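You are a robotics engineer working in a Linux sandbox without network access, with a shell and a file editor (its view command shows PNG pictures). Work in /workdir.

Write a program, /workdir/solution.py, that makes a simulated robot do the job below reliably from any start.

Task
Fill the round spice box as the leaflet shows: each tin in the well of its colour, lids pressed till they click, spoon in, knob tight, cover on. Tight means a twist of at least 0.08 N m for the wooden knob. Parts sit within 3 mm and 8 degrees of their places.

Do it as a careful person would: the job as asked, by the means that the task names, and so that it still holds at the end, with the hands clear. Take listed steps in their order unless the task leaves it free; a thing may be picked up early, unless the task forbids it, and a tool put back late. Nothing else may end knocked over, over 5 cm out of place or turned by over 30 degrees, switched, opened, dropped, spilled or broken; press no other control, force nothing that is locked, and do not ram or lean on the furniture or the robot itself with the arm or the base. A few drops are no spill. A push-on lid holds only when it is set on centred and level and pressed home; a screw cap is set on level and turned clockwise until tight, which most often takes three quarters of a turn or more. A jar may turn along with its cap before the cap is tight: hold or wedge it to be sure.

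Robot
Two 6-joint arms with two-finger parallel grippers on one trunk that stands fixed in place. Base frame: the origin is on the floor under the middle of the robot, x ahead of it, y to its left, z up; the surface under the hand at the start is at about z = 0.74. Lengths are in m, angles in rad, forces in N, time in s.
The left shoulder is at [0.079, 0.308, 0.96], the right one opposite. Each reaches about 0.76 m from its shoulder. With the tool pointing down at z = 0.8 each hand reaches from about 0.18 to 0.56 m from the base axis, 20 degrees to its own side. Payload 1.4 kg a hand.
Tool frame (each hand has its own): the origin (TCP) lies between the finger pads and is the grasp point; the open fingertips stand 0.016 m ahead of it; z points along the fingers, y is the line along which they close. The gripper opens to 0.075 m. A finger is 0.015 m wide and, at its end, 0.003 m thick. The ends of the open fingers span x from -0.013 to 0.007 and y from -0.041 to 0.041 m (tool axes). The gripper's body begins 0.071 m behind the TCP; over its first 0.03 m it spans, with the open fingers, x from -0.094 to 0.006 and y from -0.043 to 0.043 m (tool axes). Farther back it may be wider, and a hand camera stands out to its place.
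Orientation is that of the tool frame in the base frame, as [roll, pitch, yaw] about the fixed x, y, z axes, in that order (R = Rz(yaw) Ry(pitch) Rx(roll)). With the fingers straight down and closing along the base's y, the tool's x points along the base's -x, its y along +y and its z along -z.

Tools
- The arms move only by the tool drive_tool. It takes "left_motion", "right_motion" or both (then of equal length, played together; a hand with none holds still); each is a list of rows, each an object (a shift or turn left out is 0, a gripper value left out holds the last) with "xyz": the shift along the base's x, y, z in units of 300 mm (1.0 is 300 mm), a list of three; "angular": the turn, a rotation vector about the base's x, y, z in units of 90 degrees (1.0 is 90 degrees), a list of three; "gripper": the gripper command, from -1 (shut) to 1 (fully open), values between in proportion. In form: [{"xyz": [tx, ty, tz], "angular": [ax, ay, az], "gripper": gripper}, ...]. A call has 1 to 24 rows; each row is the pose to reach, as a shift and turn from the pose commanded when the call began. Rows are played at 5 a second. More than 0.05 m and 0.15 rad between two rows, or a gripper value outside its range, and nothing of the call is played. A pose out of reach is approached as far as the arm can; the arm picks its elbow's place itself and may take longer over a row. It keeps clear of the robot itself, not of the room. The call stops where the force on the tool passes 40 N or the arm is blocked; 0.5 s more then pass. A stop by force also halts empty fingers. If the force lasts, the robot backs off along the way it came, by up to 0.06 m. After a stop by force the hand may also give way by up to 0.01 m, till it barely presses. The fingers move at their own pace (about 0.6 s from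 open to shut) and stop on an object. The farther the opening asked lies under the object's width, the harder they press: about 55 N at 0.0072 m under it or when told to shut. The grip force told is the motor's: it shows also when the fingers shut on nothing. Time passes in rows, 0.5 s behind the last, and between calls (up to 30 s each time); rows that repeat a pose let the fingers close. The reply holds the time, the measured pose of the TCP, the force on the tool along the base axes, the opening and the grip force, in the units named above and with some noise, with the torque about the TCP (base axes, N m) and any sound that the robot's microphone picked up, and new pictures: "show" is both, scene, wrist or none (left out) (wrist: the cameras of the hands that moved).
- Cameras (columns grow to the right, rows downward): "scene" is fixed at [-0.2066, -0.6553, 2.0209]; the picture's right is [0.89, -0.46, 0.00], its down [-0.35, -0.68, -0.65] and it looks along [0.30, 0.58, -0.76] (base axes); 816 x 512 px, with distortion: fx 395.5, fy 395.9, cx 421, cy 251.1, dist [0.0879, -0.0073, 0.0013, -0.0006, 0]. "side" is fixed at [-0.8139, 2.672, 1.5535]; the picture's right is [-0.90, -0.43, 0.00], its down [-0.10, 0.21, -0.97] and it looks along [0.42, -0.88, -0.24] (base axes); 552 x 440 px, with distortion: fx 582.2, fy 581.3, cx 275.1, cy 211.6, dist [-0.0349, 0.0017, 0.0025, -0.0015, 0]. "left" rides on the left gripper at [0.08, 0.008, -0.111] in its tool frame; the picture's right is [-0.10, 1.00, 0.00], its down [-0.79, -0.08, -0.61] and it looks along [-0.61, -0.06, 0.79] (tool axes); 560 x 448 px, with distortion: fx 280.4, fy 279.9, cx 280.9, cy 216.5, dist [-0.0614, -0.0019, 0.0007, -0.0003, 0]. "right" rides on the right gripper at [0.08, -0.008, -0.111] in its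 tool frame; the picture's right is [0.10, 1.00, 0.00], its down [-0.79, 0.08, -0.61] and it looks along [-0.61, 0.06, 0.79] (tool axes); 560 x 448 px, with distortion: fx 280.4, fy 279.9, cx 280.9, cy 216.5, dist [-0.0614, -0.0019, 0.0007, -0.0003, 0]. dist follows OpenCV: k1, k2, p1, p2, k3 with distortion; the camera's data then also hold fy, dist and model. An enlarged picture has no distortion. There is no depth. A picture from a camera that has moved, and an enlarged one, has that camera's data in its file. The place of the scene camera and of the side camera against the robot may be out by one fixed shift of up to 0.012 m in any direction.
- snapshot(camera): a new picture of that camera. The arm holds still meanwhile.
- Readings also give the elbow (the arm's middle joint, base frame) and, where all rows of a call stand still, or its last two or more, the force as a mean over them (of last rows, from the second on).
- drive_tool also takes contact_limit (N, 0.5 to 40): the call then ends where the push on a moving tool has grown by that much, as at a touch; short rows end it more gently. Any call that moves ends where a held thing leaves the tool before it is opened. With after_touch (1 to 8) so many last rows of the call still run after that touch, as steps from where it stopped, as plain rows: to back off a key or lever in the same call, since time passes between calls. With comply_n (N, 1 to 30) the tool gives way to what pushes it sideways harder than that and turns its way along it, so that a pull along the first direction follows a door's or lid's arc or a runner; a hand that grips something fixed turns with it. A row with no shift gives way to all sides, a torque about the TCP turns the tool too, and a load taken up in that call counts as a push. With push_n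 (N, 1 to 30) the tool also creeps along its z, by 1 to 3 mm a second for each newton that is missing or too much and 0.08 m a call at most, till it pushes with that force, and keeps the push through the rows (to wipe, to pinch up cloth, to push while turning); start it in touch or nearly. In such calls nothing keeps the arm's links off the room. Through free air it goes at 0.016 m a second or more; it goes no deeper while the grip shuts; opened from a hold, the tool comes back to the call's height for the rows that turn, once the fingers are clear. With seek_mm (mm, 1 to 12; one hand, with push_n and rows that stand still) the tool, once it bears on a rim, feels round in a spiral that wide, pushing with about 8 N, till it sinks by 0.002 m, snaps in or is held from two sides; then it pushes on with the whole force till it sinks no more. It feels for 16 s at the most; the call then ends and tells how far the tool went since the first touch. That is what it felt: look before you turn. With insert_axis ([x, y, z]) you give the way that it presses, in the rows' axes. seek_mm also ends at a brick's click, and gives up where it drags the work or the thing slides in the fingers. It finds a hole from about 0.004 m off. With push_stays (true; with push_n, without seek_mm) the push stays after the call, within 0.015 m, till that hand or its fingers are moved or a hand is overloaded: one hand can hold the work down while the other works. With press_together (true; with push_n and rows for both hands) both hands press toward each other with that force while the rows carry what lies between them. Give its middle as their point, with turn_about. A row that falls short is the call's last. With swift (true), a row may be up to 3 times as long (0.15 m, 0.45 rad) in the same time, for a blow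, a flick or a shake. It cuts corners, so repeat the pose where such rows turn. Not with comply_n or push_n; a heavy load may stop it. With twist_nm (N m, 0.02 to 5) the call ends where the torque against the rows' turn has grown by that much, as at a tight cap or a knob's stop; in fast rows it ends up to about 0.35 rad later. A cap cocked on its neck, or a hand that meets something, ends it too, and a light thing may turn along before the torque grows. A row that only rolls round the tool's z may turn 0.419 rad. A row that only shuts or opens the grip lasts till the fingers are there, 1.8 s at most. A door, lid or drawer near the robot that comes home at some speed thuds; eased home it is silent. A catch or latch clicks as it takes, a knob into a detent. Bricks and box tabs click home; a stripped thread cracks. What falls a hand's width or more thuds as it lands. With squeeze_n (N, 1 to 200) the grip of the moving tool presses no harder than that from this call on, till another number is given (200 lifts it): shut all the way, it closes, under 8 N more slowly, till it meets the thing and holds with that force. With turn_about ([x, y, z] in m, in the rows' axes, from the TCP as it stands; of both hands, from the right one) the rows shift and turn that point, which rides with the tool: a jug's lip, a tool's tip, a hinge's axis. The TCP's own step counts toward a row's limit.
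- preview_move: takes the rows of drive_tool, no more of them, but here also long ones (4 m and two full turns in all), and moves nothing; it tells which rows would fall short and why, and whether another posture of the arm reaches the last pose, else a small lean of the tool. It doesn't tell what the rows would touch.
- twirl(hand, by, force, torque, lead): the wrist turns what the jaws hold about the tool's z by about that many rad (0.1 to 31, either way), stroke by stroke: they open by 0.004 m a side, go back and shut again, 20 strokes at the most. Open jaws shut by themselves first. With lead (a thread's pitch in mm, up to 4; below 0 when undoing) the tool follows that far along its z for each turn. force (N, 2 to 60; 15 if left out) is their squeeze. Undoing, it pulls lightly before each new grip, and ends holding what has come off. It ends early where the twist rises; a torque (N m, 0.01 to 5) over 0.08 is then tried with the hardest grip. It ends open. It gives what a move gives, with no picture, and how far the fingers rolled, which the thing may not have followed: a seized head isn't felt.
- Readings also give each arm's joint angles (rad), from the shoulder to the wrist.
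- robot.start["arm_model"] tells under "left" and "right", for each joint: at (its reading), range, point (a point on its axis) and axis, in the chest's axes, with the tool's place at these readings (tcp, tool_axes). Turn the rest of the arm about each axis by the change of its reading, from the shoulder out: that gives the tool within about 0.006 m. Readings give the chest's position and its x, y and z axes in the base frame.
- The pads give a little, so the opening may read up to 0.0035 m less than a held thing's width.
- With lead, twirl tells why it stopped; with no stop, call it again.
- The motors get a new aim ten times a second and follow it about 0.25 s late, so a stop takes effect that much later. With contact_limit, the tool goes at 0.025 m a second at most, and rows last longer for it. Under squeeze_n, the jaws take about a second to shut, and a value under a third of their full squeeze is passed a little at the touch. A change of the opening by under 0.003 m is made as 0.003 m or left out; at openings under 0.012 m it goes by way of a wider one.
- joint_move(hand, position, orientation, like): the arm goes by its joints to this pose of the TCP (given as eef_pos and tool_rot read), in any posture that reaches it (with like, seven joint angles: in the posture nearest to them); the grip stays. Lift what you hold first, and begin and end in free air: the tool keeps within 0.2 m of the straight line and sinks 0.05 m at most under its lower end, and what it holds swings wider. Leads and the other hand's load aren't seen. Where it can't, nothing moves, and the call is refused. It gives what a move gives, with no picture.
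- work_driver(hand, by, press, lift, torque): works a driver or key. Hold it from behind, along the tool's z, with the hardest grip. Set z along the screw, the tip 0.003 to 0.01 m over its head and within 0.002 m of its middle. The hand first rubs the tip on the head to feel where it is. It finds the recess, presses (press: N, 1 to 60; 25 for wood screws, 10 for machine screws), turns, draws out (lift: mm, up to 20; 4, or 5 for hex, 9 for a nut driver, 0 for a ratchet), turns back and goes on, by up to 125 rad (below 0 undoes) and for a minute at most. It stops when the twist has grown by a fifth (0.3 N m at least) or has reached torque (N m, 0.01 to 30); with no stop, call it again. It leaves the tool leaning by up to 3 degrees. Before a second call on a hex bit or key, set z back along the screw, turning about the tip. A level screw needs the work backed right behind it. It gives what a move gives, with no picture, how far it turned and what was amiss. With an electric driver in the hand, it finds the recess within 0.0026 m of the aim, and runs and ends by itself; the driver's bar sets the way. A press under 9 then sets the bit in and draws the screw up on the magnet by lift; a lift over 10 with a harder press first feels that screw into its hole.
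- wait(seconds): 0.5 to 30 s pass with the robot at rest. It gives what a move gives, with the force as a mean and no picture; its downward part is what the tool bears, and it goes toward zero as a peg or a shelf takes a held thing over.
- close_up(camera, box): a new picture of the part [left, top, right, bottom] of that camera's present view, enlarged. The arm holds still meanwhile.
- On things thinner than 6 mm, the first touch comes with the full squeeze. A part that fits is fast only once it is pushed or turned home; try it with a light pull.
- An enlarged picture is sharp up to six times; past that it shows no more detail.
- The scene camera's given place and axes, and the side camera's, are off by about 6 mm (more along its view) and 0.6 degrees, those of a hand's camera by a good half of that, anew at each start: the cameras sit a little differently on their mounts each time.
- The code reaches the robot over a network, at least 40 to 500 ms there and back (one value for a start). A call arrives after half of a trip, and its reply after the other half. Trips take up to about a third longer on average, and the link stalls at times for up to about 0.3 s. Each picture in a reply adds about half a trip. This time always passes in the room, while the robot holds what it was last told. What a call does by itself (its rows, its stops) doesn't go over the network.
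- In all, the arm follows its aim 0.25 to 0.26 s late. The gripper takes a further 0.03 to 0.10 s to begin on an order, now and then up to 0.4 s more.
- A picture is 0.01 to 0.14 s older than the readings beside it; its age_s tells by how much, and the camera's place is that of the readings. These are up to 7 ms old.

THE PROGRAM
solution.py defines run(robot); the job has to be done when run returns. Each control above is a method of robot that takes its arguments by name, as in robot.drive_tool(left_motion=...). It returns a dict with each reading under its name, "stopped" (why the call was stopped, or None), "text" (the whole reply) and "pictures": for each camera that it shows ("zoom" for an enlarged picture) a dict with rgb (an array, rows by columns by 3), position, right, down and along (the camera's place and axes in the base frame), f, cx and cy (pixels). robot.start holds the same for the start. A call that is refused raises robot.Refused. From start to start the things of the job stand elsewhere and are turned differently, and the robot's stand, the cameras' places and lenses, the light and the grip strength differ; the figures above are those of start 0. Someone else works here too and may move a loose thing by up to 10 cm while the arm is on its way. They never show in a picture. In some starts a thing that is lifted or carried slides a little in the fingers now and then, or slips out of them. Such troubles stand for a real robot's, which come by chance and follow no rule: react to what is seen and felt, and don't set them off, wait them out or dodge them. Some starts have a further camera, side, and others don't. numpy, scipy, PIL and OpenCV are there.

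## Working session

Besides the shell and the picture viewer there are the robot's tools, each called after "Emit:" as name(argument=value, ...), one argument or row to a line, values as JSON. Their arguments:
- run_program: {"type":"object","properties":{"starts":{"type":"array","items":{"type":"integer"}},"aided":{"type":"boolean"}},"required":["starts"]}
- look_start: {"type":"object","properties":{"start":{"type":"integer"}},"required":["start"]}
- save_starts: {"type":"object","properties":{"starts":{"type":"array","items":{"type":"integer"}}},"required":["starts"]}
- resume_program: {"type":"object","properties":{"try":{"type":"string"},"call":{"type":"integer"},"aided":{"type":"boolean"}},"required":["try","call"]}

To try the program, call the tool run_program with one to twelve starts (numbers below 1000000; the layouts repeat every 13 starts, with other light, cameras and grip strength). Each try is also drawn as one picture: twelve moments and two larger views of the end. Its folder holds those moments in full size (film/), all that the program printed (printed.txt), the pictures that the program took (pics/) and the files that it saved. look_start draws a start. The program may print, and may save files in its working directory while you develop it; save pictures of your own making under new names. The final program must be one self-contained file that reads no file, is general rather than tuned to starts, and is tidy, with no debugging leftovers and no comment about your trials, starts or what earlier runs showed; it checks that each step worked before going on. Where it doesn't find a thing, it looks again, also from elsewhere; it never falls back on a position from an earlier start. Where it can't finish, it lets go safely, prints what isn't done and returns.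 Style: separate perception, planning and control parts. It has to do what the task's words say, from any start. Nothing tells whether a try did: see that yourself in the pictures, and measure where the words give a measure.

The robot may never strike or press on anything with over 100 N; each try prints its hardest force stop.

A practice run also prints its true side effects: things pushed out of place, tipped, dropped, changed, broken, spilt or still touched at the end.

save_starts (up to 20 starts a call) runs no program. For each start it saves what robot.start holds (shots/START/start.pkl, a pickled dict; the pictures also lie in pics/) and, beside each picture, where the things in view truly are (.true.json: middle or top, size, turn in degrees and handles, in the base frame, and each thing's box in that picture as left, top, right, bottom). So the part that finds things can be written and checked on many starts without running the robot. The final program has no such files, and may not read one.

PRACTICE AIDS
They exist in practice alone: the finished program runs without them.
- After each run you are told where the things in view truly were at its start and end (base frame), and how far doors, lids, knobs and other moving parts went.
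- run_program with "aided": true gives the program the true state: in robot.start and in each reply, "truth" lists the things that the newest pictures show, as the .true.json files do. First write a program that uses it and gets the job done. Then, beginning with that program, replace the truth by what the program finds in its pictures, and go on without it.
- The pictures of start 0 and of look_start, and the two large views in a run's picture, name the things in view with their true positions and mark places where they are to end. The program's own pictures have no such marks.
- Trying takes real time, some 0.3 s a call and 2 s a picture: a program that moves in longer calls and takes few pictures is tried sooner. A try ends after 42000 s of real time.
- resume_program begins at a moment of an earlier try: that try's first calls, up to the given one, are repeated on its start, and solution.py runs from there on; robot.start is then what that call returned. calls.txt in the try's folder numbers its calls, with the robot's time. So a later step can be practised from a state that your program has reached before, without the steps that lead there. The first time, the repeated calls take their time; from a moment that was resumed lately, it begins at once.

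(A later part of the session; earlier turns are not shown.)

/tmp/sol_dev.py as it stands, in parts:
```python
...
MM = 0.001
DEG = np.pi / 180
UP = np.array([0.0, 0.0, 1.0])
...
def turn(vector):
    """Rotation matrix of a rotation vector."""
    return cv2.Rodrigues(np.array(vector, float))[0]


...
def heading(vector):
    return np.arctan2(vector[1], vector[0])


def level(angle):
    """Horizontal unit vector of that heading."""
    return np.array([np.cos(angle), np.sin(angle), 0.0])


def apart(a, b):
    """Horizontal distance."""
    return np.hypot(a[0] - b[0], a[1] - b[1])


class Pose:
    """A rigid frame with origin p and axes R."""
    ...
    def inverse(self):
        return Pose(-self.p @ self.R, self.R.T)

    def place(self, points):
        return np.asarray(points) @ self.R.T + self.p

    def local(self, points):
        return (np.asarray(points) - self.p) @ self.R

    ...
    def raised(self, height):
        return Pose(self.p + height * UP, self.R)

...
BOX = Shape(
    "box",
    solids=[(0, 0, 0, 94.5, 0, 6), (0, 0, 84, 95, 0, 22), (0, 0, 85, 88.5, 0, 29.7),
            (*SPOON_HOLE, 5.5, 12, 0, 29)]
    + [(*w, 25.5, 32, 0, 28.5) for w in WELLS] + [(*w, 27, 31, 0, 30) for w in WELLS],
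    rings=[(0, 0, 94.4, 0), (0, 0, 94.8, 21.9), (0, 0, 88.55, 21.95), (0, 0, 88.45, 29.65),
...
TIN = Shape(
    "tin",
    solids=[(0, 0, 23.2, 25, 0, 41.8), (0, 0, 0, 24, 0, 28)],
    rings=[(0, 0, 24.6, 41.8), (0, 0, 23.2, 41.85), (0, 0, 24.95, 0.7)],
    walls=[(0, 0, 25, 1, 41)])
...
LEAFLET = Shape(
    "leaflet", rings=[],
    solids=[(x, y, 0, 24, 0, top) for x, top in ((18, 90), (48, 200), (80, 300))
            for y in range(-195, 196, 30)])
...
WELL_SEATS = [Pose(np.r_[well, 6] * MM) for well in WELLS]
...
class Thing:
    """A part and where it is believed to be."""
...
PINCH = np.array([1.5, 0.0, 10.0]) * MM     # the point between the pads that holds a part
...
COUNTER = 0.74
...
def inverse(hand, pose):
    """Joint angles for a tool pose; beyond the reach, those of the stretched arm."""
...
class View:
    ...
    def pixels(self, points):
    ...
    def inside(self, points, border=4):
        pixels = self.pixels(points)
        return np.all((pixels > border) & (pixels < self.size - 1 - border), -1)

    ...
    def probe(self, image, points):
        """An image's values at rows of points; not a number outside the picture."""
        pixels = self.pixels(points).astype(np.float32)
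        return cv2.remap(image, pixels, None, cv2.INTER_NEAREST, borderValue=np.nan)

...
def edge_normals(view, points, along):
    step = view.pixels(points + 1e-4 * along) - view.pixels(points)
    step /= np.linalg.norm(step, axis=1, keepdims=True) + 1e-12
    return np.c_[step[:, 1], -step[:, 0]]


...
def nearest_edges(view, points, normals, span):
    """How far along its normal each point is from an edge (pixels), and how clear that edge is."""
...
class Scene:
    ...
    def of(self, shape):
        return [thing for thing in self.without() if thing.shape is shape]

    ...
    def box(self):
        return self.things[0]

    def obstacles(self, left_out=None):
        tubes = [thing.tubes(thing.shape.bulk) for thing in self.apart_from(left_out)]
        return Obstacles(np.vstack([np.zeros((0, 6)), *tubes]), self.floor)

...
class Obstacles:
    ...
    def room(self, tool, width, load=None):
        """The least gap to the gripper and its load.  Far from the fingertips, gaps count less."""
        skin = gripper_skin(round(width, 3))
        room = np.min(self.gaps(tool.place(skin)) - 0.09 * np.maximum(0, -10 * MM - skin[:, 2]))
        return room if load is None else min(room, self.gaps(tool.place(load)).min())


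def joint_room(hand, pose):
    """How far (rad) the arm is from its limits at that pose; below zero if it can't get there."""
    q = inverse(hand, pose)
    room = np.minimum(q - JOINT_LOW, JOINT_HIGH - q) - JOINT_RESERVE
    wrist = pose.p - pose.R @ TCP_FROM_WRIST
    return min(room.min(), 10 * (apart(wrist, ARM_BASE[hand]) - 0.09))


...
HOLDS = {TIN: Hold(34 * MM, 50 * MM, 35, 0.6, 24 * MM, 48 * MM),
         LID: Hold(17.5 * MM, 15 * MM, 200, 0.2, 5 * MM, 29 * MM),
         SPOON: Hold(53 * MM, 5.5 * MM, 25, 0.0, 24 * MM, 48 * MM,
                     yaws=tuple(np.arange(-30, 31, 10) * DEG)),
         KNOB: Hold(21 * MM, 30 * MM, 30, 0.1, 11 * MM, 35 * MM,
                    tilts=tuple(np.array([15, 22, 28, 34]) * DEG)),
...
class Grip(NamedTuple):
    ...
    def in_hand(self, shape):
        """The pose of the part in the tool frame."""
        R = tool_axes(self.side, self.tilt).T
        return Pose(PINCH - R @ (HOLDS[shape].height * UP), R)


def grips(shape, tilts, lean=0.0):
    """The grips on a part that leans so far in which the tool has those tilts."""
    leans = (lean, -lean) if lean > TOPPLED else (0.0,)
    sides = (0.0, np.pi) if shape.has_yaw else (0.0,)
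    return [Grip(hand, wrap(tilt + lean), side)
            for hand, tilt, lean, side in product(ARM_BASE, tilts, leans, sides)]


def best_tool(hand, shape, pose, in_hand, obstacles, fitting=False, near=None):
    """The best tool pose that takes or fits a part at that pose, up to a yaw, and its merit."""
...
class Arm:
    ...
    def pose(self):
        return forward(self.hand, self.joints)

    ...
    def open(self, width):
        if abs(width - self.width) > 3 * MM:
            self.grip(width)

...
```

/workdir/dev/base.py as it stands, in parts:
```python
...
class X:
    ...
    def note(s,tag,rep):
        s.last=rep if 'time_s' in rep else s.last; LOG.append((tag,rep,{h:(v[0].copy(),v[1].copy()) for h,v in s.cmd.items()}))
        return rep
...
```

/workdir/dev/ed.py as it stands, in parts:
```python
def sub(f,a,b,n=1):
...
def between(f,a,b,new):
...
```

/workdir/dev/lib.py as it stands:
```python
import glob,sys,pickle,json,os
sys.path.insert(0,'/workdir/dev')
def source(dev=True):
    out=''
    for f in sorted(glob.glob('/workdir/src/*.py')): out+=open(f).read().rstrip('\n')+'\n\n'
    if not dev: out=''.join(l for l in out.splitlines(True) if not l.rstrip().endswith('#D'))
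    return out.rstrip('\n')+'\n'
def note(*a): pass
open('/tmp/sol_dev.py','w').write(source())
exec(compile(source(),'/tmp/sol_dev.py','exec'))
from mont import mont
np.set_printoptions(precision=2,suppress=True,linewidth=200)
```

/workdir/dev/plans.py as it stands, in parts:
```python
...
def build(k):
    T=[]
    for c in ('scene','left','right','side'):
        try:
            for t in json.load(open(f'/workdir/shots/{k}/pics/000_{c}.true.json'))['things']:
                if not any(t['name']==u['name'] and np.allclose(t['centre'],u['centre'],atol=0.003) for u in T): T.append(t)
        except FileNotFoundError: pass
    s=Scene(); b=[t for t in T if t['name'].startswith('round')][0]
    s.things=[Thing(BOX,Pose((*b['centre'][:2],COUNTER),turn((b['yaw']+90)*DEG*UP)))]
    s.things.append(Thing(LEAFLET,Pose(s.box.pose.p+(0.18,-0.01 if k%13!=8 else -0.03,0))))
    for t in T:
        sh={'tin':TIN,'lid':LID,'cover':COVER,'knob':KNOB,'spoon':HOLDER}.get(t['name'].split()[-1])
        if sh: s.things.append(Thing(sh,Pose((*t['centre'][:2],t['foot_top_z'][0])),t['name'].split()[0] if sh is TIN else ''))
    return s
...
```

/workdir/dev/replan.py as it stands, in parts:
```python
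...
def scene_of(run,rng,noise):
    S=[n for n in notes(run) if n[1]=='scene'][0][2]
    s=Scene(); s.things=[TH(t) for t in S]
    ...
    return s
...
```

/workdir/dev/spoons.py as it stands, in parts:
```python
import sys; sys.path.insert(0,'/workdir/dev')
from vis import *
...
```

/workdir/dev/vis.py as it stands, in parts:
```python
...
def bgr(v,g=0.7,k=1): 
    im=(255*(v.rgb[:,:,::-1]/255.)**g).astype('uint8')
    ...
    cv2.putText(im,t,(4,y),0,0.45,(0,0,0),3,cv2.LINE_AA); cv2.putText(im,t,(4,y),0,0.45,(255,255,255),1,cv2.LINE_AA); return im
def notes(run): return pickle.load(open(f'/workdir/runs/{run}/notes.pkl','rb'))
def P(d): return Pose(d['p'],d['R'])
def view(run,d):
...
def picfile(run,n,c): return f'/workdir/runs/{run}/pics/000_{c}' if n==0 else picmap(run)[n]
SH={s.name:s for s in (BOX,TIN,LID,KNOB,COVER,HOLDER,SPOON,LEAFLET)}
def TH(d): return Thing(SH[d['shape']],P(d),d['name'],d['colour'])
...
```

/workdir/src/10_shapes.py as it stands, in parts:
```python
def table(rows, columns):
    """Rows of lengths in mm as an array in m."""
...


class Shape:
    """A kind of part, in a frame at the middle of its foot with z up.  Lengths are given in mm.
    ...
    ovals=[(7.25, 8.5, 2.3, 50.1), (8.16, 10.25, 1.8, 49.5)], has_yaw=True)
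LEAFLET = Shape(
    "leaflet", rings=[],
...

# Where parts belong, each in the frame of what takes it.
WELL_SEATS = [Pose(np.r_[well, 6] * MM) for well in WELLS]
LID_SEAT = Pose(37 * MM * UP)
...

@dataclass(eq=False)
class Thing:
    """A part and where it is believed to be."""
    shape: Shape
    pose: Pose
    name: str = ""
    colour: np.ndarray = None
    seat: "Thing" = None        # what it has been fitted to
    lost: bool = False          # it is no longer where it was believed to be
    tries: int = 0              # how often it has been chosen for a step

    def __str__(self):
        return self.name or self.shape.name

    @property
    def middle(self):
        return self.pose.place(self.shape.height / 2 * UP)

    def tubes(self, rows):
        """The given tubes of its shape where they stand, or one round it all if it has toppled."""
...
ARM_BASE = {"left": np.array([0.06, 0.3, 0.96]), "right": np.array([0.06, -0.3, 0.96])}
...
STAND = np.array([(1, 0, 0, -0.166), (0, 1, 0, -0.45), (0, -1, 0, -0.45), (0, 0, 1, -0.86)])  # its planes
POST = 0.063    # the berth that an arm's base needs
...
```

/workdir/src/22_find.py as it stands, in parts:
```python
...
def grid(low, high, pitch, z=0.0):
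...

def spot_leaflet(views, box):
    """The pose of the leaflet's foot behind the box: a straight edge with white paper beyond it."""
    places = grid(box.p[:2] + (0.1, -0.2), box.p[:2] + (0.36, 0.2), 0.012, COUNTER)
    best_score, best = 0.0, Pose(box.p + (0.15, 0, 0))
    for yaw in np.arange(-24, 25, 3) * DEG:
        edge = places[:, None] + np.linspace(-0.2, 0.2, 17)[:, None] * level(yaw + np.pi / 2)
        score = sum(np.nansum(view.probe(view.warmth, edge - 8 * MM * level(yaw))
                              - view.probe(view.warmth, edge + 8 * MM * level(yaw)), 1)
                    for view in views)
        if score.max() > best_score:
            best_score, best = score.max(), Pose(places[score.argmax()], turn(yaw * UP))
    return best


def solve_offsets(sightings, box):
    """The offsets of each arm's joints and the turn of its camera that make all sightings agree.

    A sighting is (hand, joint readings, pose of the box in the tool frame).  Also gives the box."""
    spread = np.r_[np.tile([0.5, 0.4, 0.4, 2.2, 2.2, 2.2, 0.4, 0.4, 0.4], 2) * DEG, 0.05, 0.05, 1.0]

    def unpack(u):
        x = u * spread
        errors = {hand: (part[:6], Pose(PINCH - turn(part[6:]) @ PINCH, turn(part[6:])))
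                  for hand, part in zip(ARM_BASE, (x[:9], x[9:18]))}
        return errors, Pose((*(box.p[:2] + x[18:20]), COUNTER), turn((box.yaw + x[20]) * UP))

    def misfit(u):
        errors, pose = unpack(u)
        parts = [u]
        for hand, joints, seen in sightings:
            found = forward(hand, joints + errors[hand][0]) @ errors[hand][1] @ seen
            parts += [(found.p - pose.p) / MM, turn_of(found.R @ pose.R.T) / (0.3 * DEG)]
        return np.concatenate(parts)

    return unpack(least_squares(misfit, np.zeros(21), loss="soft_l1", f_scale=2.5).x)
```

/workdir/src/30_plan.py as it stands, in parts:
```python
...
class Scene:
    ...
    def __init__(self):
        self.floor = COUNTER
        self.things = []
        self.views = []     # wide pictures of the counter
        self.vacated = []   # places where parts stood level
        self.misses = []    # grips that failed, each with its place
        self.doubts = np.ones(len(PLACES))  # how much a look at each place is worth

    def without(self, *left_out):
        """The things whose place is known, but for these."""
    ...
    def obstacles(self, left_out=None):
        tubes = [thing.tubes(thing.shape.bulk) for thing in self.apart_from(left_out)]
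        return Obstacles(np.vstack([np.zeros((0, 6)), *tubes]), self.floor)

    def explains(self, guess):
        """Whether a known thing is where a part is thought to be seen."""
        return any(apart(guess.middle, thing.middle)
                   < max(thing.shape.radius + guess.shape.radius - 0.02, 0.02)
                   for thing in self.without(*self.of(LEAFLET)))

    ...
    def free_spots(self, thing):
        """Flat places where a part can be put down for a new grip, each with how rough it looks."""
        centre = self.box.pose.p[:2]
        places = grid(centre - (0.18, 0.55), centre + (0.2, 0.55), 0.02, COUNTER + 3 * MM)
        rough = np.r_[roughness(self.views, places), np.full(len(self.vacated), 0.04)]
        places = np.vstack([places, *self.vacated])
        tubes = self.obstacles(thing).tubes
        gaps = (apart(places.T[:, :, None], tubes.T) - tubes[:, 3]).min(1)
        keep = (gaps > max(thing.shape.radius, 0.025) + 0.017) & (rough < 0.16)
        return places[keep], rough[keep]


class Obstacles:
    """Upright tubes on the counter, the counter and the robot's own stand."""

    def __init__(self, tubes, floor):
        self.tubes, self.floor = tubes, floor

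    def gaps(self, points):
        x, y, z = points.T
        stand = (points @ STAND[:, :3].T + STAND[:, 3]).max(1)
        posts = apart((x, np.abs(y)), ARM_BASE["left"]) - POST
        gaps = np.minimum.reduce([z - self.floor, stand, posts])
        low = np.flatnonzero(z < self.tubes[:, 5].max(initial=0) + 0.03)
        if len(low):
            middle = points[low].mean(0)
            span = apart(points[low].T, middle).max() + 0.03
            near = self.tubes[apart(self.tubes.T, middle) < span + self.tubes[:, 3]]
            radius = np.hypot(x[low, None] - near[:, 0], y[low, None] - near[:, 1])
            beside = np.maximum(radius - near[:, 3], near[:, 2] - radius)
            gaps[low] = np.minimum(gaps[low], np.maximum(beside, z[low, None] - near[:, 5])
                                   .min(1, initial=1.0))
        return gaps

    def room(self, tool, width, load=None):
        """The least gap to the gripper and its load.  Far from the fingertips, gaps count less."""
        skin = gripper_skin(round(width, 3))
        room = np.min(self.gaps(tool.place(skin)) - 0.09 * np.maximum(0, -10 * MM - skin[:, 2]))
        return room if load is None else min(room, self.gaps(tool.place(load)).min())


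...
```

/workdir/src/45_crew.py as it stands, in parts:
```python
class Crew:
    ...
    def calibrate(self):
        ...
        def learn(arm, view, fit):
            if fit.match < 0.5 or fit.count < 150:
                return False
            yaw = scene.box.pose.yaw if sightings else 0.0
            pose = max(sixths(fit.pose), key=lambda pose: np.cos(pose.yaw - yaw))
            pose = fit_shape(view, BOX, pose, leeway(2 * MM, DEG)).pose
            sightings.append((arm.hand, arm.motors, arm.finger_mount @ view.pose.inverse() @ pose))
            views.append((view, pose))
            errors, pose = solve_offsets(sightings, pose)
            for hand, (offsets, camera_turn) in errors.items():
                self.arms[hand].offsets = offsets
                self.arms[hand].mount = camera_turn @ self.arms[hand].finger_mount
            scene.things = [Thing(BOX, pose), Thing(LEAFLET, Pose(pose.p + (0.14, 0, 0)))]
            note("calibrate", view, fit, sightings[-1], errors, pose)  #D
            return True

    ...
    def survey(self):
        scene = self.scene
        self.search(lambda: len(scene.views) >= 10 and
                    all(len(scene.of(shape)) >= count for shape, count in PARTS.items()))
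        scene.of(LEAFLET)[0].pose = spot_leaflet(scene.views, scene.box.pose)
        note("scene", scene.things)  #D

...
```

```bash
cd /workdir && python - <<'E'
import sys; sys.path.insert(0,'/workdir/dev')
from vis import *
np.set_printoptions(precision=2,suppress=True,linewidth=200)
def width(v,pose,zs):
    eye=pose.local(v.pose.p); out=[]
    for side in (-1,1):
        sp=np.arccos(4.53*MM/np.hypot(*eye[:2])); rad=level(heading(eye)+side*sp)
        pts=pose.place([4.53*MM*rad+z*MM*UP for z in zs]); n=edge_normals(v,pts,np.tile(pose.axis,(len(pts),1)))
        d=(v.pixels(pts+MM*pose.R@rad)-v.pixels(pts)); g=(d*n).sum(1)
        o,c=nearest_edges(v,pts,n,2); out.append(np.median((o/g)[c>0.3]) if (c>0.3).sum()>2 else np.nan)
    return 4.53+np.mean(out)
for run in sorted(os.listdir('runs')):
    if run<'025' or not os.path.exists(f'runs/{run}/notes.pkl'): continue
    out=[]
    for n in notes(run):
        if n[1] in('held','seated','inspect') and n[3]['shape']=='spoon':
            v=view(run,n[2]); pose=P(n[4])
            out.append('%s %.2f'%(n[1][0],width(v,pose,np.arange(3,34,1.5) if n[1]=='held' else np.arange(26,37,1))))
        if n[1]=='gripped' and n[5]['shape']=='spoon': out.append('g %s'%((P(n[4]).inverse()@P(n[5])).local(PINCH)/MM).round(1))
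    if out: print(run[2:],*out)
E
```

```text
5_start16 i 4.53 g [-1.2 -0.3 52.5] h 4.44 h 4.47 h 4.48 h 4.47 h 4.47 s 4.59
5_start18 i 4.58 g [ 1.1 -1.8 52.8] h 4.55 h 4.51 h 4.49 h 4.64 h 4.63 h 4.45 s 4.73
5_start19 i 4.66 g [-4.3  1.5 53.2] h 4.63 h 4.69 h 4.67 s 4.64
5_start20 i 4.61 g [-1.5 -1.3 51.6] h 4.63 h 4.65 h 4.61 h 4.62 h 4.61 s 4.65
5_start24 i 4.59 g [ 0.4 -1.2 53.2] h 4.52 h 4.51 h 4.50 s 4.69
6_start13 i 4.62 g [ 0.2 -1.7 52.9] h 4.66 h 4.47 h 4.46 s 4.59
6_start14 i 4.59 g [-0.3  0.8 53.6] h 4.56 h 4.51 h 4.55 h 4.50 h 4.56 h 4.58 h 4.53 s 4.44
6_start25 i 4.54 g [-1.1 -0.7 52. ] h 4.49 h 4.52 h 4.53 h 4.54 s 4.59
6_start36 i 4.54 g [ 0.6 -0.3 53.5] h 4.62 h 4.63 s 4.54
7_start114 i 4.58 g [-1.7 -0.1 51.9] h 4.47 h 4.52 h 4.53 s 4.64
8_start105 i 4.62 g [ 0.4 -1.4 52.5] h 4.42 h 4.44 h 4.43 s 4.65
8_start106 i 4.49 i 4.48 g [-1.7 -1.4 51.8] i 4.64 g [ 0.7 -0.8 53.4] h 4.49 h 4.48 h 4.50 h 4.50 s 4.52
8_start107 i 4.50 g [ 0.7 -1.1 52.8] h 4.45 h 4.50 s 4.52
8_start109 i 4.59 g [ 0.6 -1.3 51.9] h 4.37 h 4.43 h 4.63 h 4.53 h 4.60 h 4.65 h 4.54 h 4.54 h 4.69 s 4.65
8_start110 i 4.54 g [-1.8 -0.7 50.8] h 4.46 h 4.50 h 4.45 s 4.61
8_start113 i 4.55 g [ 0.2 -0.8 50.3] h 4.63 h 4.54 h 4.55 s 4.41 i nan
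8_start115 i 4.57 g [-1.  -1.5 51.5] h 4.56 h 4.52 h 4.53 s 4.63
```

```bash
cd /workdir && python - <<'E'
import sys; sys.path.insert(0,'/workdir/dev')
from replan import *
run='028_start104'
s=scene_of(run,np.random.default_rng(0),0)
b=[n for n in notes(run) if n[1]=='base'][-1]
s.things=[Thing(BOX,P(b[4]))]+[TH(t) for t in b[5]+b[6]]
print(s.box.pose.p,s.box.pose.yaw/DEG,s.box.pose.axis/DEG,s.of(LEAFLET)[0].pose.p,s.of(LEAFLET)[0].pose.yaw/DEG)
t=[t for t in s.things if t.name=='coriander'][0]; print(t.pose.p,t.pose.lean/DEG)
ob=s.obstacles(t); seat=s.box.pose@WELL_SEATS[4]
for g in grips(TIN,sorted(HOLDS[TIN].tilts)):
    o=[]
    for yaw in range(0,360,5):
        tool=seat@Pose(R=turn(yaw*DEG*UP))@g.in_hand(TIN).inverse()
        r=ob.room(tool.raised(6*MM),57*MM)/MM; j=min(joint_room(g.hand,tool),joint_room(g.hand,tool.raised(0.048))+3*DEG)/DEG
        if j>-3 and r>-1: o.append('%d:%.1f/%d'%(yaw,r,j))
    print(g.hand[0],round(g.tilt/DEG),'take %.0f'%best_tool(g.hand,TIN,t.pose,g.in_hand(TIN),ob)[0],*o)
E
python dev/log.py 028_start104 170 300 plan,trouble,seated | head
```

```text
[ 0.46 -0.01  0.74] -0.05405313850913496 [-0.06  0.32 57.29] [0.62 0.06 0.74] 6.0
[0.64 0.3  0.74] 0.43117696264278055
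l -30 take -inf 40:-0.6/0 45:-0.8/9 50:-0.8/16 55:-0.5/23 60:0.0/23 65:-0.9/17 70:0.4/11 75:-0.7/5 80:-0.3/0 190:1.7/-2 195:2.0/3 200:2.4/9 205:3.3/15 210:3.9/21 215:2.4/24 220:1.5/18 225:1.0/11 230:0.7/2
l -20 take -inf 35:-0.2/0 40:-0.8/8 45:-0.9/13 50:-0.4/18 55:0.3/23 60:0.5/19 65:0.4/14 70:0.4/8 75:-0.3/3 80:-0.6/-2 195:2.0/1 200:2.7/7 205:3.7/13 210:4.3/18 215:2.8/23 220:1.7/19 225:1.0/14 230:0.7/9 235:0.9/2
l -10 take -inf 25:-0.8/0 30:-0.6/5 35:-0.1/9 40:-0.8/13 45:-0.9/16 50:-0.4/19 55:0.3/21 60:0.5/16 65:0.8/11 70:0.7/5 75:0.9/0 195:2.0/0 200:2.6/4 205:4.1/9 210:4.9/15 215:3.3/20 220:1.8/20 225:1.0/17 230:0.7/14 235:0.8/10 240:0.5/6 245:0.3/2
l 0 take -inf 0:1.4/4 5:1.2/7 10:1.1/8 15:0.5/10 20:0.3/11 25:0.2/13 30:0.2/14 35:-0.2/15 40:-0.6/16 45:-0.5/17 50:0.1/18 55:0.3/17 60:0.5/12 65:0.3/7 70:0.1/2 75:0.6/-2 200:2.4/1 205:3.8/6 210:4.4/11 215:3.0/16 220:1.5/19 225:0.6/18 230:0.1/16 235:0.3/15 240:0.5/14 245:0.3/13 250:0.1/12 255:-0.5/10 260:-0.6/9 265:-0.2/7 270:0.2/4 275:0.1/1 355:1.2/0
l 8 take -inf 0:1.4/21 5:1.8/21 10:1.3/20 15:0.5/20 20:0.2/20 25:0.6/19 30:0.7/19 35:-0.3/18 40:-0.7/18 45:-0.5/17 50:0.3/17 55:0.7/14 60:0.5/9 65:0.3/4 70:0.1/0 200:2.3/-1 205:3.7/3 210:3.8/8 215:2.8/13 220:1.4/17 225:0.5/17 230:0.1/18 235:0.3/18 240:0.5/19 245:0.8/19 250:0.3/20 255:-0.5/20 260:-0.7/20 265:-0.3/21 270:0.7/21 275:2.1/21 280:1.3/21 285:0.4/22 290:0.0/22 295:0.2/22 300:0.4/22 305:0.8/22 310:0.2/22 315:-0.6/22 320:-0.8/22 325:-0.4/22 330:0.6/22 335:2.1/22 340:2.2/22 345:1.4/22 350:1.0/22 355:1.2/21
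l 15 take -inf 0:1.4/32 5:1.8/30 10:1.3/29 15:0.5/27 20:0.2/26 25:0.6/24 30:0.7/22 35:-0.3/21 40:-0.7/19 45:-0.5/17 50:0.3/15 55:0.9/12 60:0.5/6 65:0.3/1 205:3.6/0 210:3.3/5 215:2.7/10 220:1.3/15 225:0.4/17 230:0.1/18 235:0.3/20 240:0.5/22 245:0.9/24 250:0.3/25 255:-0.5/27 260:-0.7/29 265:-0.3/30 270:0.7/31 275:2.2/32 280:1.3/34 285:0.4/34 290:-0.0/35 295:0.2/36 300:0.4/36 305:0.9/37 310:0.2/37 315:-0.6/37 320:-0.8/37 325:-0.3/37 330:0.6/37 335:2.1/36 340:2.3/35 345:1.4/35 350:1.0/34 355:1.2/33
l 22 take -inf 0:1.4/41 5:1.9/39 10:1.4/37 15:1.4/34 20:1.4/31 25:1.4/28 30:0.8/25 35:0.4/22 40:0.4/19 45:0.4/16 50:0.3/13 55:1.0/8 60:0.5/3 65:0.3/-1 205:2.8/-2 210:2.9/2 215:1.8/7 220:1.3/12 225:0.4/15 230:0.1/18 235:0.3/22 240:0.5/25 245:1.0/28 250:0.4/31 255:0.4/33 260:0.4/36 265:0.3/38 270:0.9/41 275:2.0/43 280:1.2/44 285:0.3/46 290:-0.0/47 295:0.2/48 300:0.4/49 305:0.9/50 310:0.4/50 315:0.4/51 320:0.5/50 325:0.5/50 330:0.8/50 335:2.3/49 340:2.3/48 345:1.4/46 350:1.0/45 355:1.2/43
l 28 take -inf 0:1.4/49 5:1.9/46 10:1.4/43 15:1.4/39 20:1.5/36 25:2.1/32 30:1.5/27 35:1.2/23 40:0.5/19 45:0.5/14 50:0.5/10 55:1.0/5 60:0.5/0 210:2.7/0 215:1.1/4 220:1.1/8 225:0.4/13 230:0.1/18 235:0.3/22 240:0.5/26 245:1.0/31 250:0.5/35 255:0.5/38 260:0.6/42 265:1.2/45 270:1.5/48 275:1.2/51 280:1.2/53 285:0.4/56 290:-0.0/57 295:0.2/59 300:0.5/60 305:0.9/61 310:0.4/61 315:0.4/62 320:0.5/61 325:1.1/61 330:1.6/60 335:2.1/59 340:2.1/58 345:1.4/56 350:1.0/54 355:1.2/52
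l 34 take -inf 0:1.5/57 5:1.9/53 10:1.4/49 15:1.4/44 20:1.4/40 25:2.0/34 30:2.2/29 35:1.1/24 40:0.5/18 45:0.5/12 50:0.5/6 55:1.0/0 215:0.8/-1 220:0.3/4 225:0.3/11 230:0.1/17 235:0.3/22 240:0.5/28 245:1.0/33 250:0.5/38 255:0.4/43 260:0.5/48 265:1.1/52 270:2.2/56 275:0.7/59 280:0.5/60 285:0.4/58 290:0.0/57 295:0.2/56 300:0.5/55 305:0.9/54 310:0.5/54 315:0.4/53 320:0.4/54 325:1.1/54 330:2.2/54 335:1.7/55 340:1.3/57 345:1.3/58 350:1.0/60 355:1.2/60
r -30 take -inf 110:-0.9/2 115:0.2/8 120:-0.2/13 125:0.1/18 130:-0.6/24 135:-0.1/29 140:0.2/27 145:0.1/21 150:-0.8/15 155:-0.7/9 160:-0.7/3 165:-0.7/-2 275:-0.8/3 280:-0.3/9 285:-0.8/15 290:0.3/21 295:-0.8/27 300:0.4/29
r -20 take -inf 95:-0.3/0 100:-0.8/3 105:-0.9/7 110:-0.4/11 115:0.2/15 120:0.4/19 125:0.8/23 130:0.7/26 135:-0.5/28 140:0.4/23 145:-0.1/17 150:-0.9/12 155:-0.3/6 160:-0.5/1 275:-0.8/1 280:-0.5/7 285:-0.4/12 290:0.3/18 295:0.2/23 300:0.4/28 305:0.2/26 310:-0.5/22 315:-0.9/19 320:-0.8/15 325:-0.3/11 330:-0.8/7 335:-0.7/3 340:-0.6/-1
r -10 take -inf 0:1.4/4 5:1.2/2 10:0.6/0 15:-0.5/-1 20:-0.4/-2 55:0.3/-2 60:0.5/-1 65:0.8/0 70:0.7/2 75:0.9/4 80:0.7/6 85:-0.8/8 90:0.4/10 95:-0.1/12 100:-0.9/14 105:-0.8/17 110:-0.4/19 115:0.2/21 120:0.4/23 125:0.8/25 130:0.7/27 135:1.0/24 140:1.7/19 145:0.0/14 150:-0.7/8 155:-0.2/3 160:-0.4/-1 275:-0.9/-1 280:0.8/3 285:0.9/9 290:0.7/14 295:0.7/19 300:0.4/24 305:0.2/27 310:-0.5/25 315:-0.8/23 320:-0.8/21 325:-0.1/19 330:0.3/16 335:-0.8/14 340:0.7/12 345:1.0/10 350:1.2/8 355:1.8/6
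r 0 take -inf 0:1.4/20 5:1.2/20 10:1.1/20 15:0.5/19 20:0.3/19 25:0.2/19 30:0.2/19 35:-0.2/19 40:-0.6/19 45:-0.5/19 50:0.1/19 55:0.3/19 60:0.5/19 65:0.3/20 70:0.1/20 75:0.6/21 80:0.8/21 85:0.3/22 90:0.3/22 95:-0.3/23 100:-0.7/23 105:-0.5/24 110:0.2/25 115:0.3/25 120:0.4/26 125:0.3/27 130:0.3/25 135:0.5/20 140:1.5/15 145:1.1/10 150:1.1/5 155:0.8/0 280:0.9/0 285:0.5/5 290:0.3/10 295:0.2/15 300:0.4/20 305:0.3/25 310:0.2/27 315:-0.5/26 320:-0.7/25 325:-0.3/25 330:0.3/24 335:0.2/23 340:0.8/23 345:1.5/22 350:1.1/22 355:1.2/21
r 8 take -inf 0:1.4/32 5:1.8/32 10:1.3/32 15:0.5/33 20:0.2/33 25:0.6/33 30:0.7/33 35:-0.3/33 40:-0.7/33 45:-0.5/33 50:0.3/33 55:0.7/33 60:0.5/33 65:0.3/32 70:0.1/32 75:0.5/32 80:1.4/32 85:2.1/31 90:0.6/31 95:-0.4/30 100:-0.8/30 105:-0.6/29 110:0.3/29 115:0.8/28 120:0.4/28 125:0.2/27 130:0.0/22 135:0.4/16 140:1.4/11 145:2.8/6 150:1.6/1 285:0.4/2 290:0.0/7 295:0.2/12 300:0.4/17 305:0.8/22 310:0.2/27 315:-0.6/28 320:-0.8/28 325:-0.4/29 330:0.6/29 335:2.1/30 340:2.2/30 345:1.4/31 350:1.0/31 355:1.2/32
r 15 take -inf 0:1.4/41 5:1.8/42 10:1.3/43 15:0.5/44 20:0.2/44 25:0.6/45 30:0.7/45 35:-0.3/45 40:-0.7/45 45:-0.5/45 50:0.3/45 55:0.9/44 60:0.5/44 65:0.3/43 70:0.1/42 75:0.4/41 80:1.4/40 85:2.1/39 90:0.6/38 95:-0.4/36 100:-0.8/35 105:-0.6/33 110:0.3/32 115:0.8/30 120:0.4/29 125:0.2/24 130:-0.0/18 135:0.4/13 140:1.3/8 145:2.7/3 150:1.6/-1 285:0.4/-1 290:-0.0/3 295:0.2/8 300:0.4/14 305:0.9/19 310:0.2/24 315:-0.6/29 320:-0.8/30 325:-0.3/32 330:0.6/34 335:2.1/35 340:2.3/37 345:1.4/38 350:1.0/39 355:1.2/40
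r 22 take -inf 0:1.4/50 5:1.9/52 10:1.4/53 15:1.4/54 20:1.4/55 25:1.4/55 30:0.8/55 35:0.4/55 40:0.4/55 45:0.4/55 50:0.3/55 55:1.0/55 60:0.5/54 65:0.3/53 70:0.1/52 75:0.4/50 80:1.3/49 85:1.8/47 90:0.7/44 95:0.5/42 100:0.5/40 105:0.4/37 110:0.4/35 115:0.9/31 120:0.4/26 125:0.2/21 130:-0.0/15 135:0.4/10 140:1.3/5 145:1.9/0 290:-0.0/0 295:0.2/5 300:0.4/10 305:0.9/16 310:0.4/21 315:0.4/26 320:0.5/32 325:0.5/35 330:0.8/37 335:2.3/40 340:2.3/42 345:1.4/45 350:1.0/47 355:1.2/49
r 28 take -inf 0:1.4/52 5:1.9/50 10:1.4/49 15:1.4/48 20:1.5/48 25:2.1/47 30:1.5/47 35:1.2/47 40:0.5/47 45:0.5/47 50:0.5/47 55:1.0/48 60:0.5/49 65:0.3/49 70:0.1/51 75:0.4/52 80:1.1/53 85:1.0/53 90:1.7/50 95:1.1/47 100:0.5/44 105:0.4/40 110:0.4/35 115:0.9/29 120:0.4/23 125:0.2/18 130:-0.0/12 135:0.4/7 140:1.2/1 295:0.2/2 300:0.5/7 305:0.9/13 310:0.4/18 315:0.4/24 320:0.5/30 325:1.1/35 330:1.6/40 335:2.1/44 340:2.1/47 345:1.4/50 350:1.0/53 355:1.2/53
r 34 take -inf 0:1.5/46 5:1.9/44 10:1.4/43 15:1.4/41 20:1.4/41 25:2.0/40 30:2.2/39 35:1.1/39 40:0.5/39 45:0.5/39 50:0.5/40 55:1.0/41 60:0.5/42 65:0.3/43 70:0.1/44 75:0.3/46 80:0.3/48 85:0.8/50 90:2.2/52 95:1.0/51 100:0.4/45 105:0.4/39 110:0.5/33 115:0.9/27 120:0.5/21 125:0.2/15 130:0.0/9 135:0.4/3 140:0.4/-1 295:0.2/-1 300:0.5/3 305:0.9/9 310:0.5/15 315:0.4/21 320:0.4/27 325:1.1/33 330:2.2/39 335:1.7/45 340:1.3/51 345:1.3/52 350:1.0/50 355:1.2/48
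171 seated cumin m 0.83 n 158 d [-0.5  0.1 -0.1] lean [-0.3 -0. ]
171 plan chili [296.8 622.1 743.5] left 28 None
190 seated chili m 0.76 n 154 d [-0.4  0.1  0.3] lean [-0.7  0. ]
190 plan mustard [461.9 338.3 744.8] left 15 None
208 seated mustard m 0.86 n 155 d [-0.5  0.2 -0.3] lean [-0.1  0.1]
208 trouble the coriander or its seat is out of reach
210 trouble the coriander or its seat is out of reach
212 trouble the coriander or its seat is out of reach
214 trouble the coriander or its seat is out of reach
215 trouble the coriander or its seat is out of reach
```

```bash
cd /workdir && cat > dev/leaf.py <<'E'
import sys; sys.path.insert(0,'/workdir/dev')
from vis import *
RUNS=[r for r in sorted(os.listdir('/workdir/runs'),key=lambda r:int(r.split('start')[1])%13) if r>='025' and os.path.exists(f'/workdir/runs/{r}/notes.pkl')]
def data(run):
    N=notes(run); sc=[n for n in N if n[1]=='scene'][0]
    return [view(run,n[2]) for n in N if n[1]=='look' and n[0]<=sc[0]][:14],P(sc[2][0]),P(sc[2][1])
E
python - <<'E'
import sys; sys.path.insert(0,'/workdir/dev')
from leaf import *
for run in RUNS:
    sc=[n for n in notes(run) if n[1]=='scene'][0]; b,L=P(sc[2][0]),P(sc[2][1])
    print(int(run.split('start')[1])%13,run,((L.p-b.p)[:2]/MM).round(),round(L.yaw/DEG),end=' | ')
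V,b,L=data('028_start104'); ims=[]
for v in V:
    im=bgr(v)
    pts=L.place([(0,y,0) for y in np.linspace(-0.219,0.219,30)])
    for u in v.pixels(pts[v.inside(pts)]): cv2.circle(im,tuple(int(a) for a in u),2,(0,0,255),-1)
    ims.append(cv2.resize(im,None,fx=0.7,fy=0.7))
ims=(ims+[0*ims[0]]*12)[:12]
cv2.imwrite('v/a.png',np.vstack([np.hstack(ims[i:i+4]) for i in (0,4,8)]))
E
```

```text
0 026_start13 [178.  10.] 3 | 0 028_start104 [166.  70.] 6 | 1 028_start105 [190. -14.] 3 | 1 026_start14 [190. -14.] 0 | 2 026_start41 [202. 106.] 3 | 2 028_start106 [214.  -2.] 12 | 3 028_start107 [178. -50.] -6 | 3 025_start16 [178. -50.] -6 | 5 028_start109 [166. -14.] 3 | 5 025_start18 [166.  10.] 3 | 6 028_start110 [190. -14.] 0 | 6 025_start19 [190. -38.] 0 | 7 025_start20 [178. -74.] -3 | 8 026_start60 [202. -26.] 12 | 8 027_start112 [190. -14.] 12 | 8 028_start125 [190.  10.] 12 | 9 028_start113 [202. -74.] 9 | 10 027_start114 [154. -26.] 6 | 10 026_start36 [154. -14.] 6 | 10 025_start23 [154. -14.] 6 | 11 028_start115 [178.  10.] -6 | 11 025_start24 [178.  22.] -6 | 12 026_start25 [178.  34.] -6 | 
```

View /workdir/v/a.png

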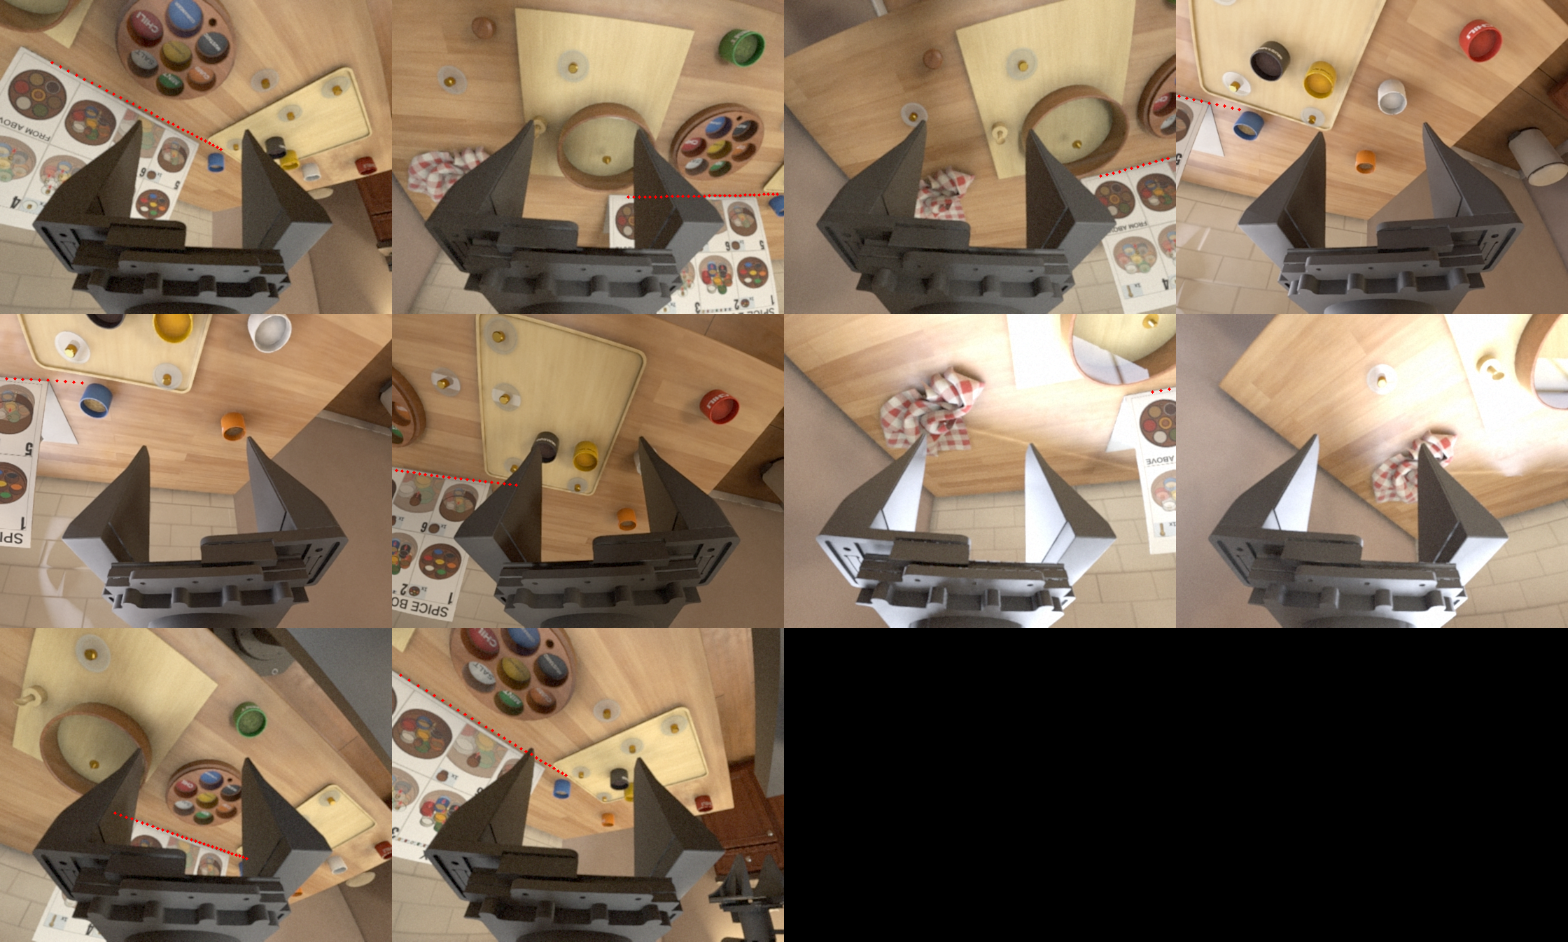

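```bash
cd /workdir && cat > /tmp/l2.py <<'E'
import sys; sys.path.insert(0,'/workdir/dev')
from leaf import *
from scipy.optimize import differential_evolution
def border(W,lean,H):
    up=np.array([np.sin(lean),0,np.cos(lean)]); y=np.array([0,1.,0]); s=np.linspace(0.04,0.96,16)[:,None]
    pts=np.vstack([(2*s-1)*W*y,W*y+s*H*up,-W*y+s*H*up,(2*s-1)*W*y+H*up]); out=np.repeat([-up,y,-y,up],16,0)
    return pts,out
for run in ['028_start104','027_start112','028_start107','028_start113','028_start115']:
    V,b,L=data(run)
    def cost(x):
        pts,out=border(*x[3:]); p=Pose((x[0],x[1],COUNTER),turn(x[2]*UP))
        a=p.place(np.array([pts+k*MM*out for k in(2,5,9)])); c=p.place(np.array([pts-k*MM*out for k in(2,4,6)]))
        return -sum(np.nansum(np.clip(v.probe(v.warmth,a)-v.probe(v.warmth,c),-.15,.15)) for v in V)
    r=differential_evolution(cost,[(L.p[0]-.03,L.p[0]+.03),(L.p[1]-.09,L.p[1]+.09),(L.yaw-.1,L.yaw+.1),(.18,.24),(0,.7),(.2,.4)],seed=0,maxiter=70,popsize=12,polish=False)
    print(run,((r.x[:2]-b.p[:2])/MM).round(),(r.x[[2,4]]/DEG).round(1),(r.x[[3,5]]/MM).round(),r.fun,flush=True)
E
time python /tmp/l2.py
```

```text
028_start104 [174.   8.] [ 4.3 30.5] [211. 298.] -57.12139892578125
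027_start112 [193. -18.] [11.5 30.2] [212. 301.] -83.2722396850586
028_start107 [179. -50.] [-6.1 29.6] [211. 302.] -103.0201416015625
028_start113 [195. -37.] [ 9.1 32.9] [211. 307.] -55.232364654541016
028_start115 [176.  13.] [-6.5 30.2] [212. 210.] -75.57462310791016
real	0m14.045s
user	0m14.049s
sys	0m0.128s
```

```bash
cd /workdir && python - <<'E'
import sys; sys.path.insert(0,'/workdir/dev')
from ed import *
between('10_shapes.py','LEAFLET = Shape(','PARTS = ','')
sub('10_shapes.py','''
# Where parts belong''','''
# The leaflet is a sheet that leans back on a stand: its corners, and the planes that bound it all.
SHEET = table([(0, -211, 0), (0, 211, 0), (150, 211, 260), (150, -211, 260)], 3)
LEAFLET = np.array([(-0.866, 0, 0.5, 0), (0, 1, 0, -0.211), (0, -1, 0, -0.211), (1, 0, 0, -0.15)])

# Where parts belong''')
between('22_find.py','def spot_leaflet','def solve_offsets','''def spot_leaflet(views, box):
    """The pose of the leaflet behind the box: an outline with white paper inside it."""
    sides = list(zip(SHEET, np.roll(SHEET, -1, 0)))
    border = np.vstack([np.linspace(a, b, 18)[1:-1] for a, b in sides])
    outward = np.repeat([(a + b) / 2 - SHEET.mean(0) for a, b in sides], 16, 0)
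    outward /= np.linalg.norm(outward, axis=1, keepdims=True)
    best = Pose(box.p + (0.22, 0, 0))
    for span, pitch in (0.15, 12 * MM), (12 * MM, 3 * MM):
        places, found = grid(best.p[:2] - span, best.p[:2] + span, pitch, COUNTER), []
        for yaw in best.yaw + 3 * np.arange(-span, span, pitch):
            outer, inner = (places[:, None] + (border + way * (3 * MM + pitch / 2) * outward) @ turn(yaw * UP).T
                            for way in (1, -1))
            steps = [view.probe(view.warmth, outer) - view.probe(view.warmth, inner) for view in views]
            score = np.nansum(np.clip(steps, -0.15, 0.15), (0, 2))
            found.append((score.max(), Pose(places[score.argmax()], turn(yaw * UP))))
        best = max(found, key=lambda item: item[0])[1]
    return best


''')
sub('30_plan.py','''        self.things = []
''','''        self.things = []
        self.leaflet = Pose((0.55, 0, COUNTER))     # until it is seen, as near as it could be
''')
sub('30_plan.py',"*tubes]), self.floor)","*tubes]), self.floor, self.leaflet)")
sub('30_plan.py',"for thing in self.without(*self.of(LEAFLET)))","for thing in self.without())")
sub('30_plan.py','''        tubes = self.obstacles(thing).tubes
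        gaps = (apart(places.T[:, :, None], tubes.T) - tubes[:, 3]).min(1)
''','''        obstacles = self.obstacles(thing)
        gaps = np.minimum(obstacles.fixed_gaps(places),
                          (apart(places.T[:, :, None], obstacles.tubes.T) - obstacles.tubes[:, 3]).min(1))
''')
between('30_plan.py','class Obstacles:','        low = np.flatnonzero','''@dataclass
class Obstacles:
    """Upright tubes on the counter, the counter, the leaflet and the robot's own stand."""
    tubes: np.ndarray
    floor: float
    leaflet: Pose

    def fixed_gaps(self, points):
        stand = (points @ STAND[:, :3].T + STAND[:, 3]).max(1)
        posts = apart(np.abs(points.T), ARM_BASE["left"]) - POST
        leaflet = (self.leaflet.local(points) @ LEAFLET[:, :3].T + LEAFLET[:, 3]).max(1) - 8 * MM
        return np.minimum.reduce([stand, posts, leaflet])

    def gaps(self, points):
        x, y, z = points.T
        gaps = np.minimum(z - self.floor, self.fixed_gaps(points))
''')
sub('45_crew.py',"scene.things = [Thing(BOX, pose), Thing(LEAFLET, Pose(pose.p + (0.14, 0, 0)))]","scene.things = [Thing(BOX, pose)]")
sub('45_crew.py',"scene.of(LEAFLET)[0].pose = spot_leaflet","scene.leaflet = spot_leaflet")
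sub('45_crew.py','note("scene", scene.things)','note("scene", scene.things, scene.leaflet)')
sub('dev/vis.py',"SPOON,LEAFLET)}","SPOON)}; SH['leaflet']=Shape('leaflet',[(0,0,0,1,0,1)],[])")
sub('dev/plans.py',"s.things.append(Thing(LEAFLET,Pose(s.box.pose.p+(0.18,-0.01 if k%13!=8 else -0.03,0))))","s.leaflet=Pose(s.box.pose.p+(0.18,-0.02,0))")
sub('dev/leaf.py',"P(sc[2][1])","P(sc[3] if sc[3:] else sc[2][1])")
E
cat > /tmp/l3.py <<'E'
import sys,time; sys.path.insert(0,'/workdir/dev')
from leaf import *
out={}
for run in RUNS:
    V,b,L=data(run); t=time.time(); L=spot_leaflet(V,b); out[run]=(L.p,L.R)
    print(int(run.split('start')[1])%13,((L.p-b.p)[:2]/MM).round(),round(L.yaw/DEG,1),end=' | ')
print(time.time()-t); pickle.dump(out,open('/workdir/dev/leaflets.pkl','wb'))
E
python /tmp/l3.py
```

```text
0 [170.  11.] 3.1 | 0 [173.   8.] 4.6 | 1 [186.  -1.] 1.5 | 1 [182.  -1.] 1.0 | 2 [210.  32.] 6.7 | 2 [210.  32.] 9.3 | 3 [176. -49.] -6.2 | 3 [176. -49.] -6.2 | 5 [167. -23.] 3.1 | 5 [167. -20.] 3.1 | 6 [192. -28.] 0.0 | 6 [188. -25.] 0.5 | 7 [180. -47.] -3.1 | 8 [194. -17.] 11.3 | 8 [194. -20.] 12.4 | 8 [194. -17.] 12.4 | 9 [198. -40.] 9.3 | 10 [155. -13.] 6.7 | 10 [156. -16.] 6.2 | 10 [152. -13.] 5.7 | 11 [177.  14.] -6.2 | 11 [174.  11.] -6.2 | 12 [180.  41.] -6.7 | 0.9224450588226318
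```

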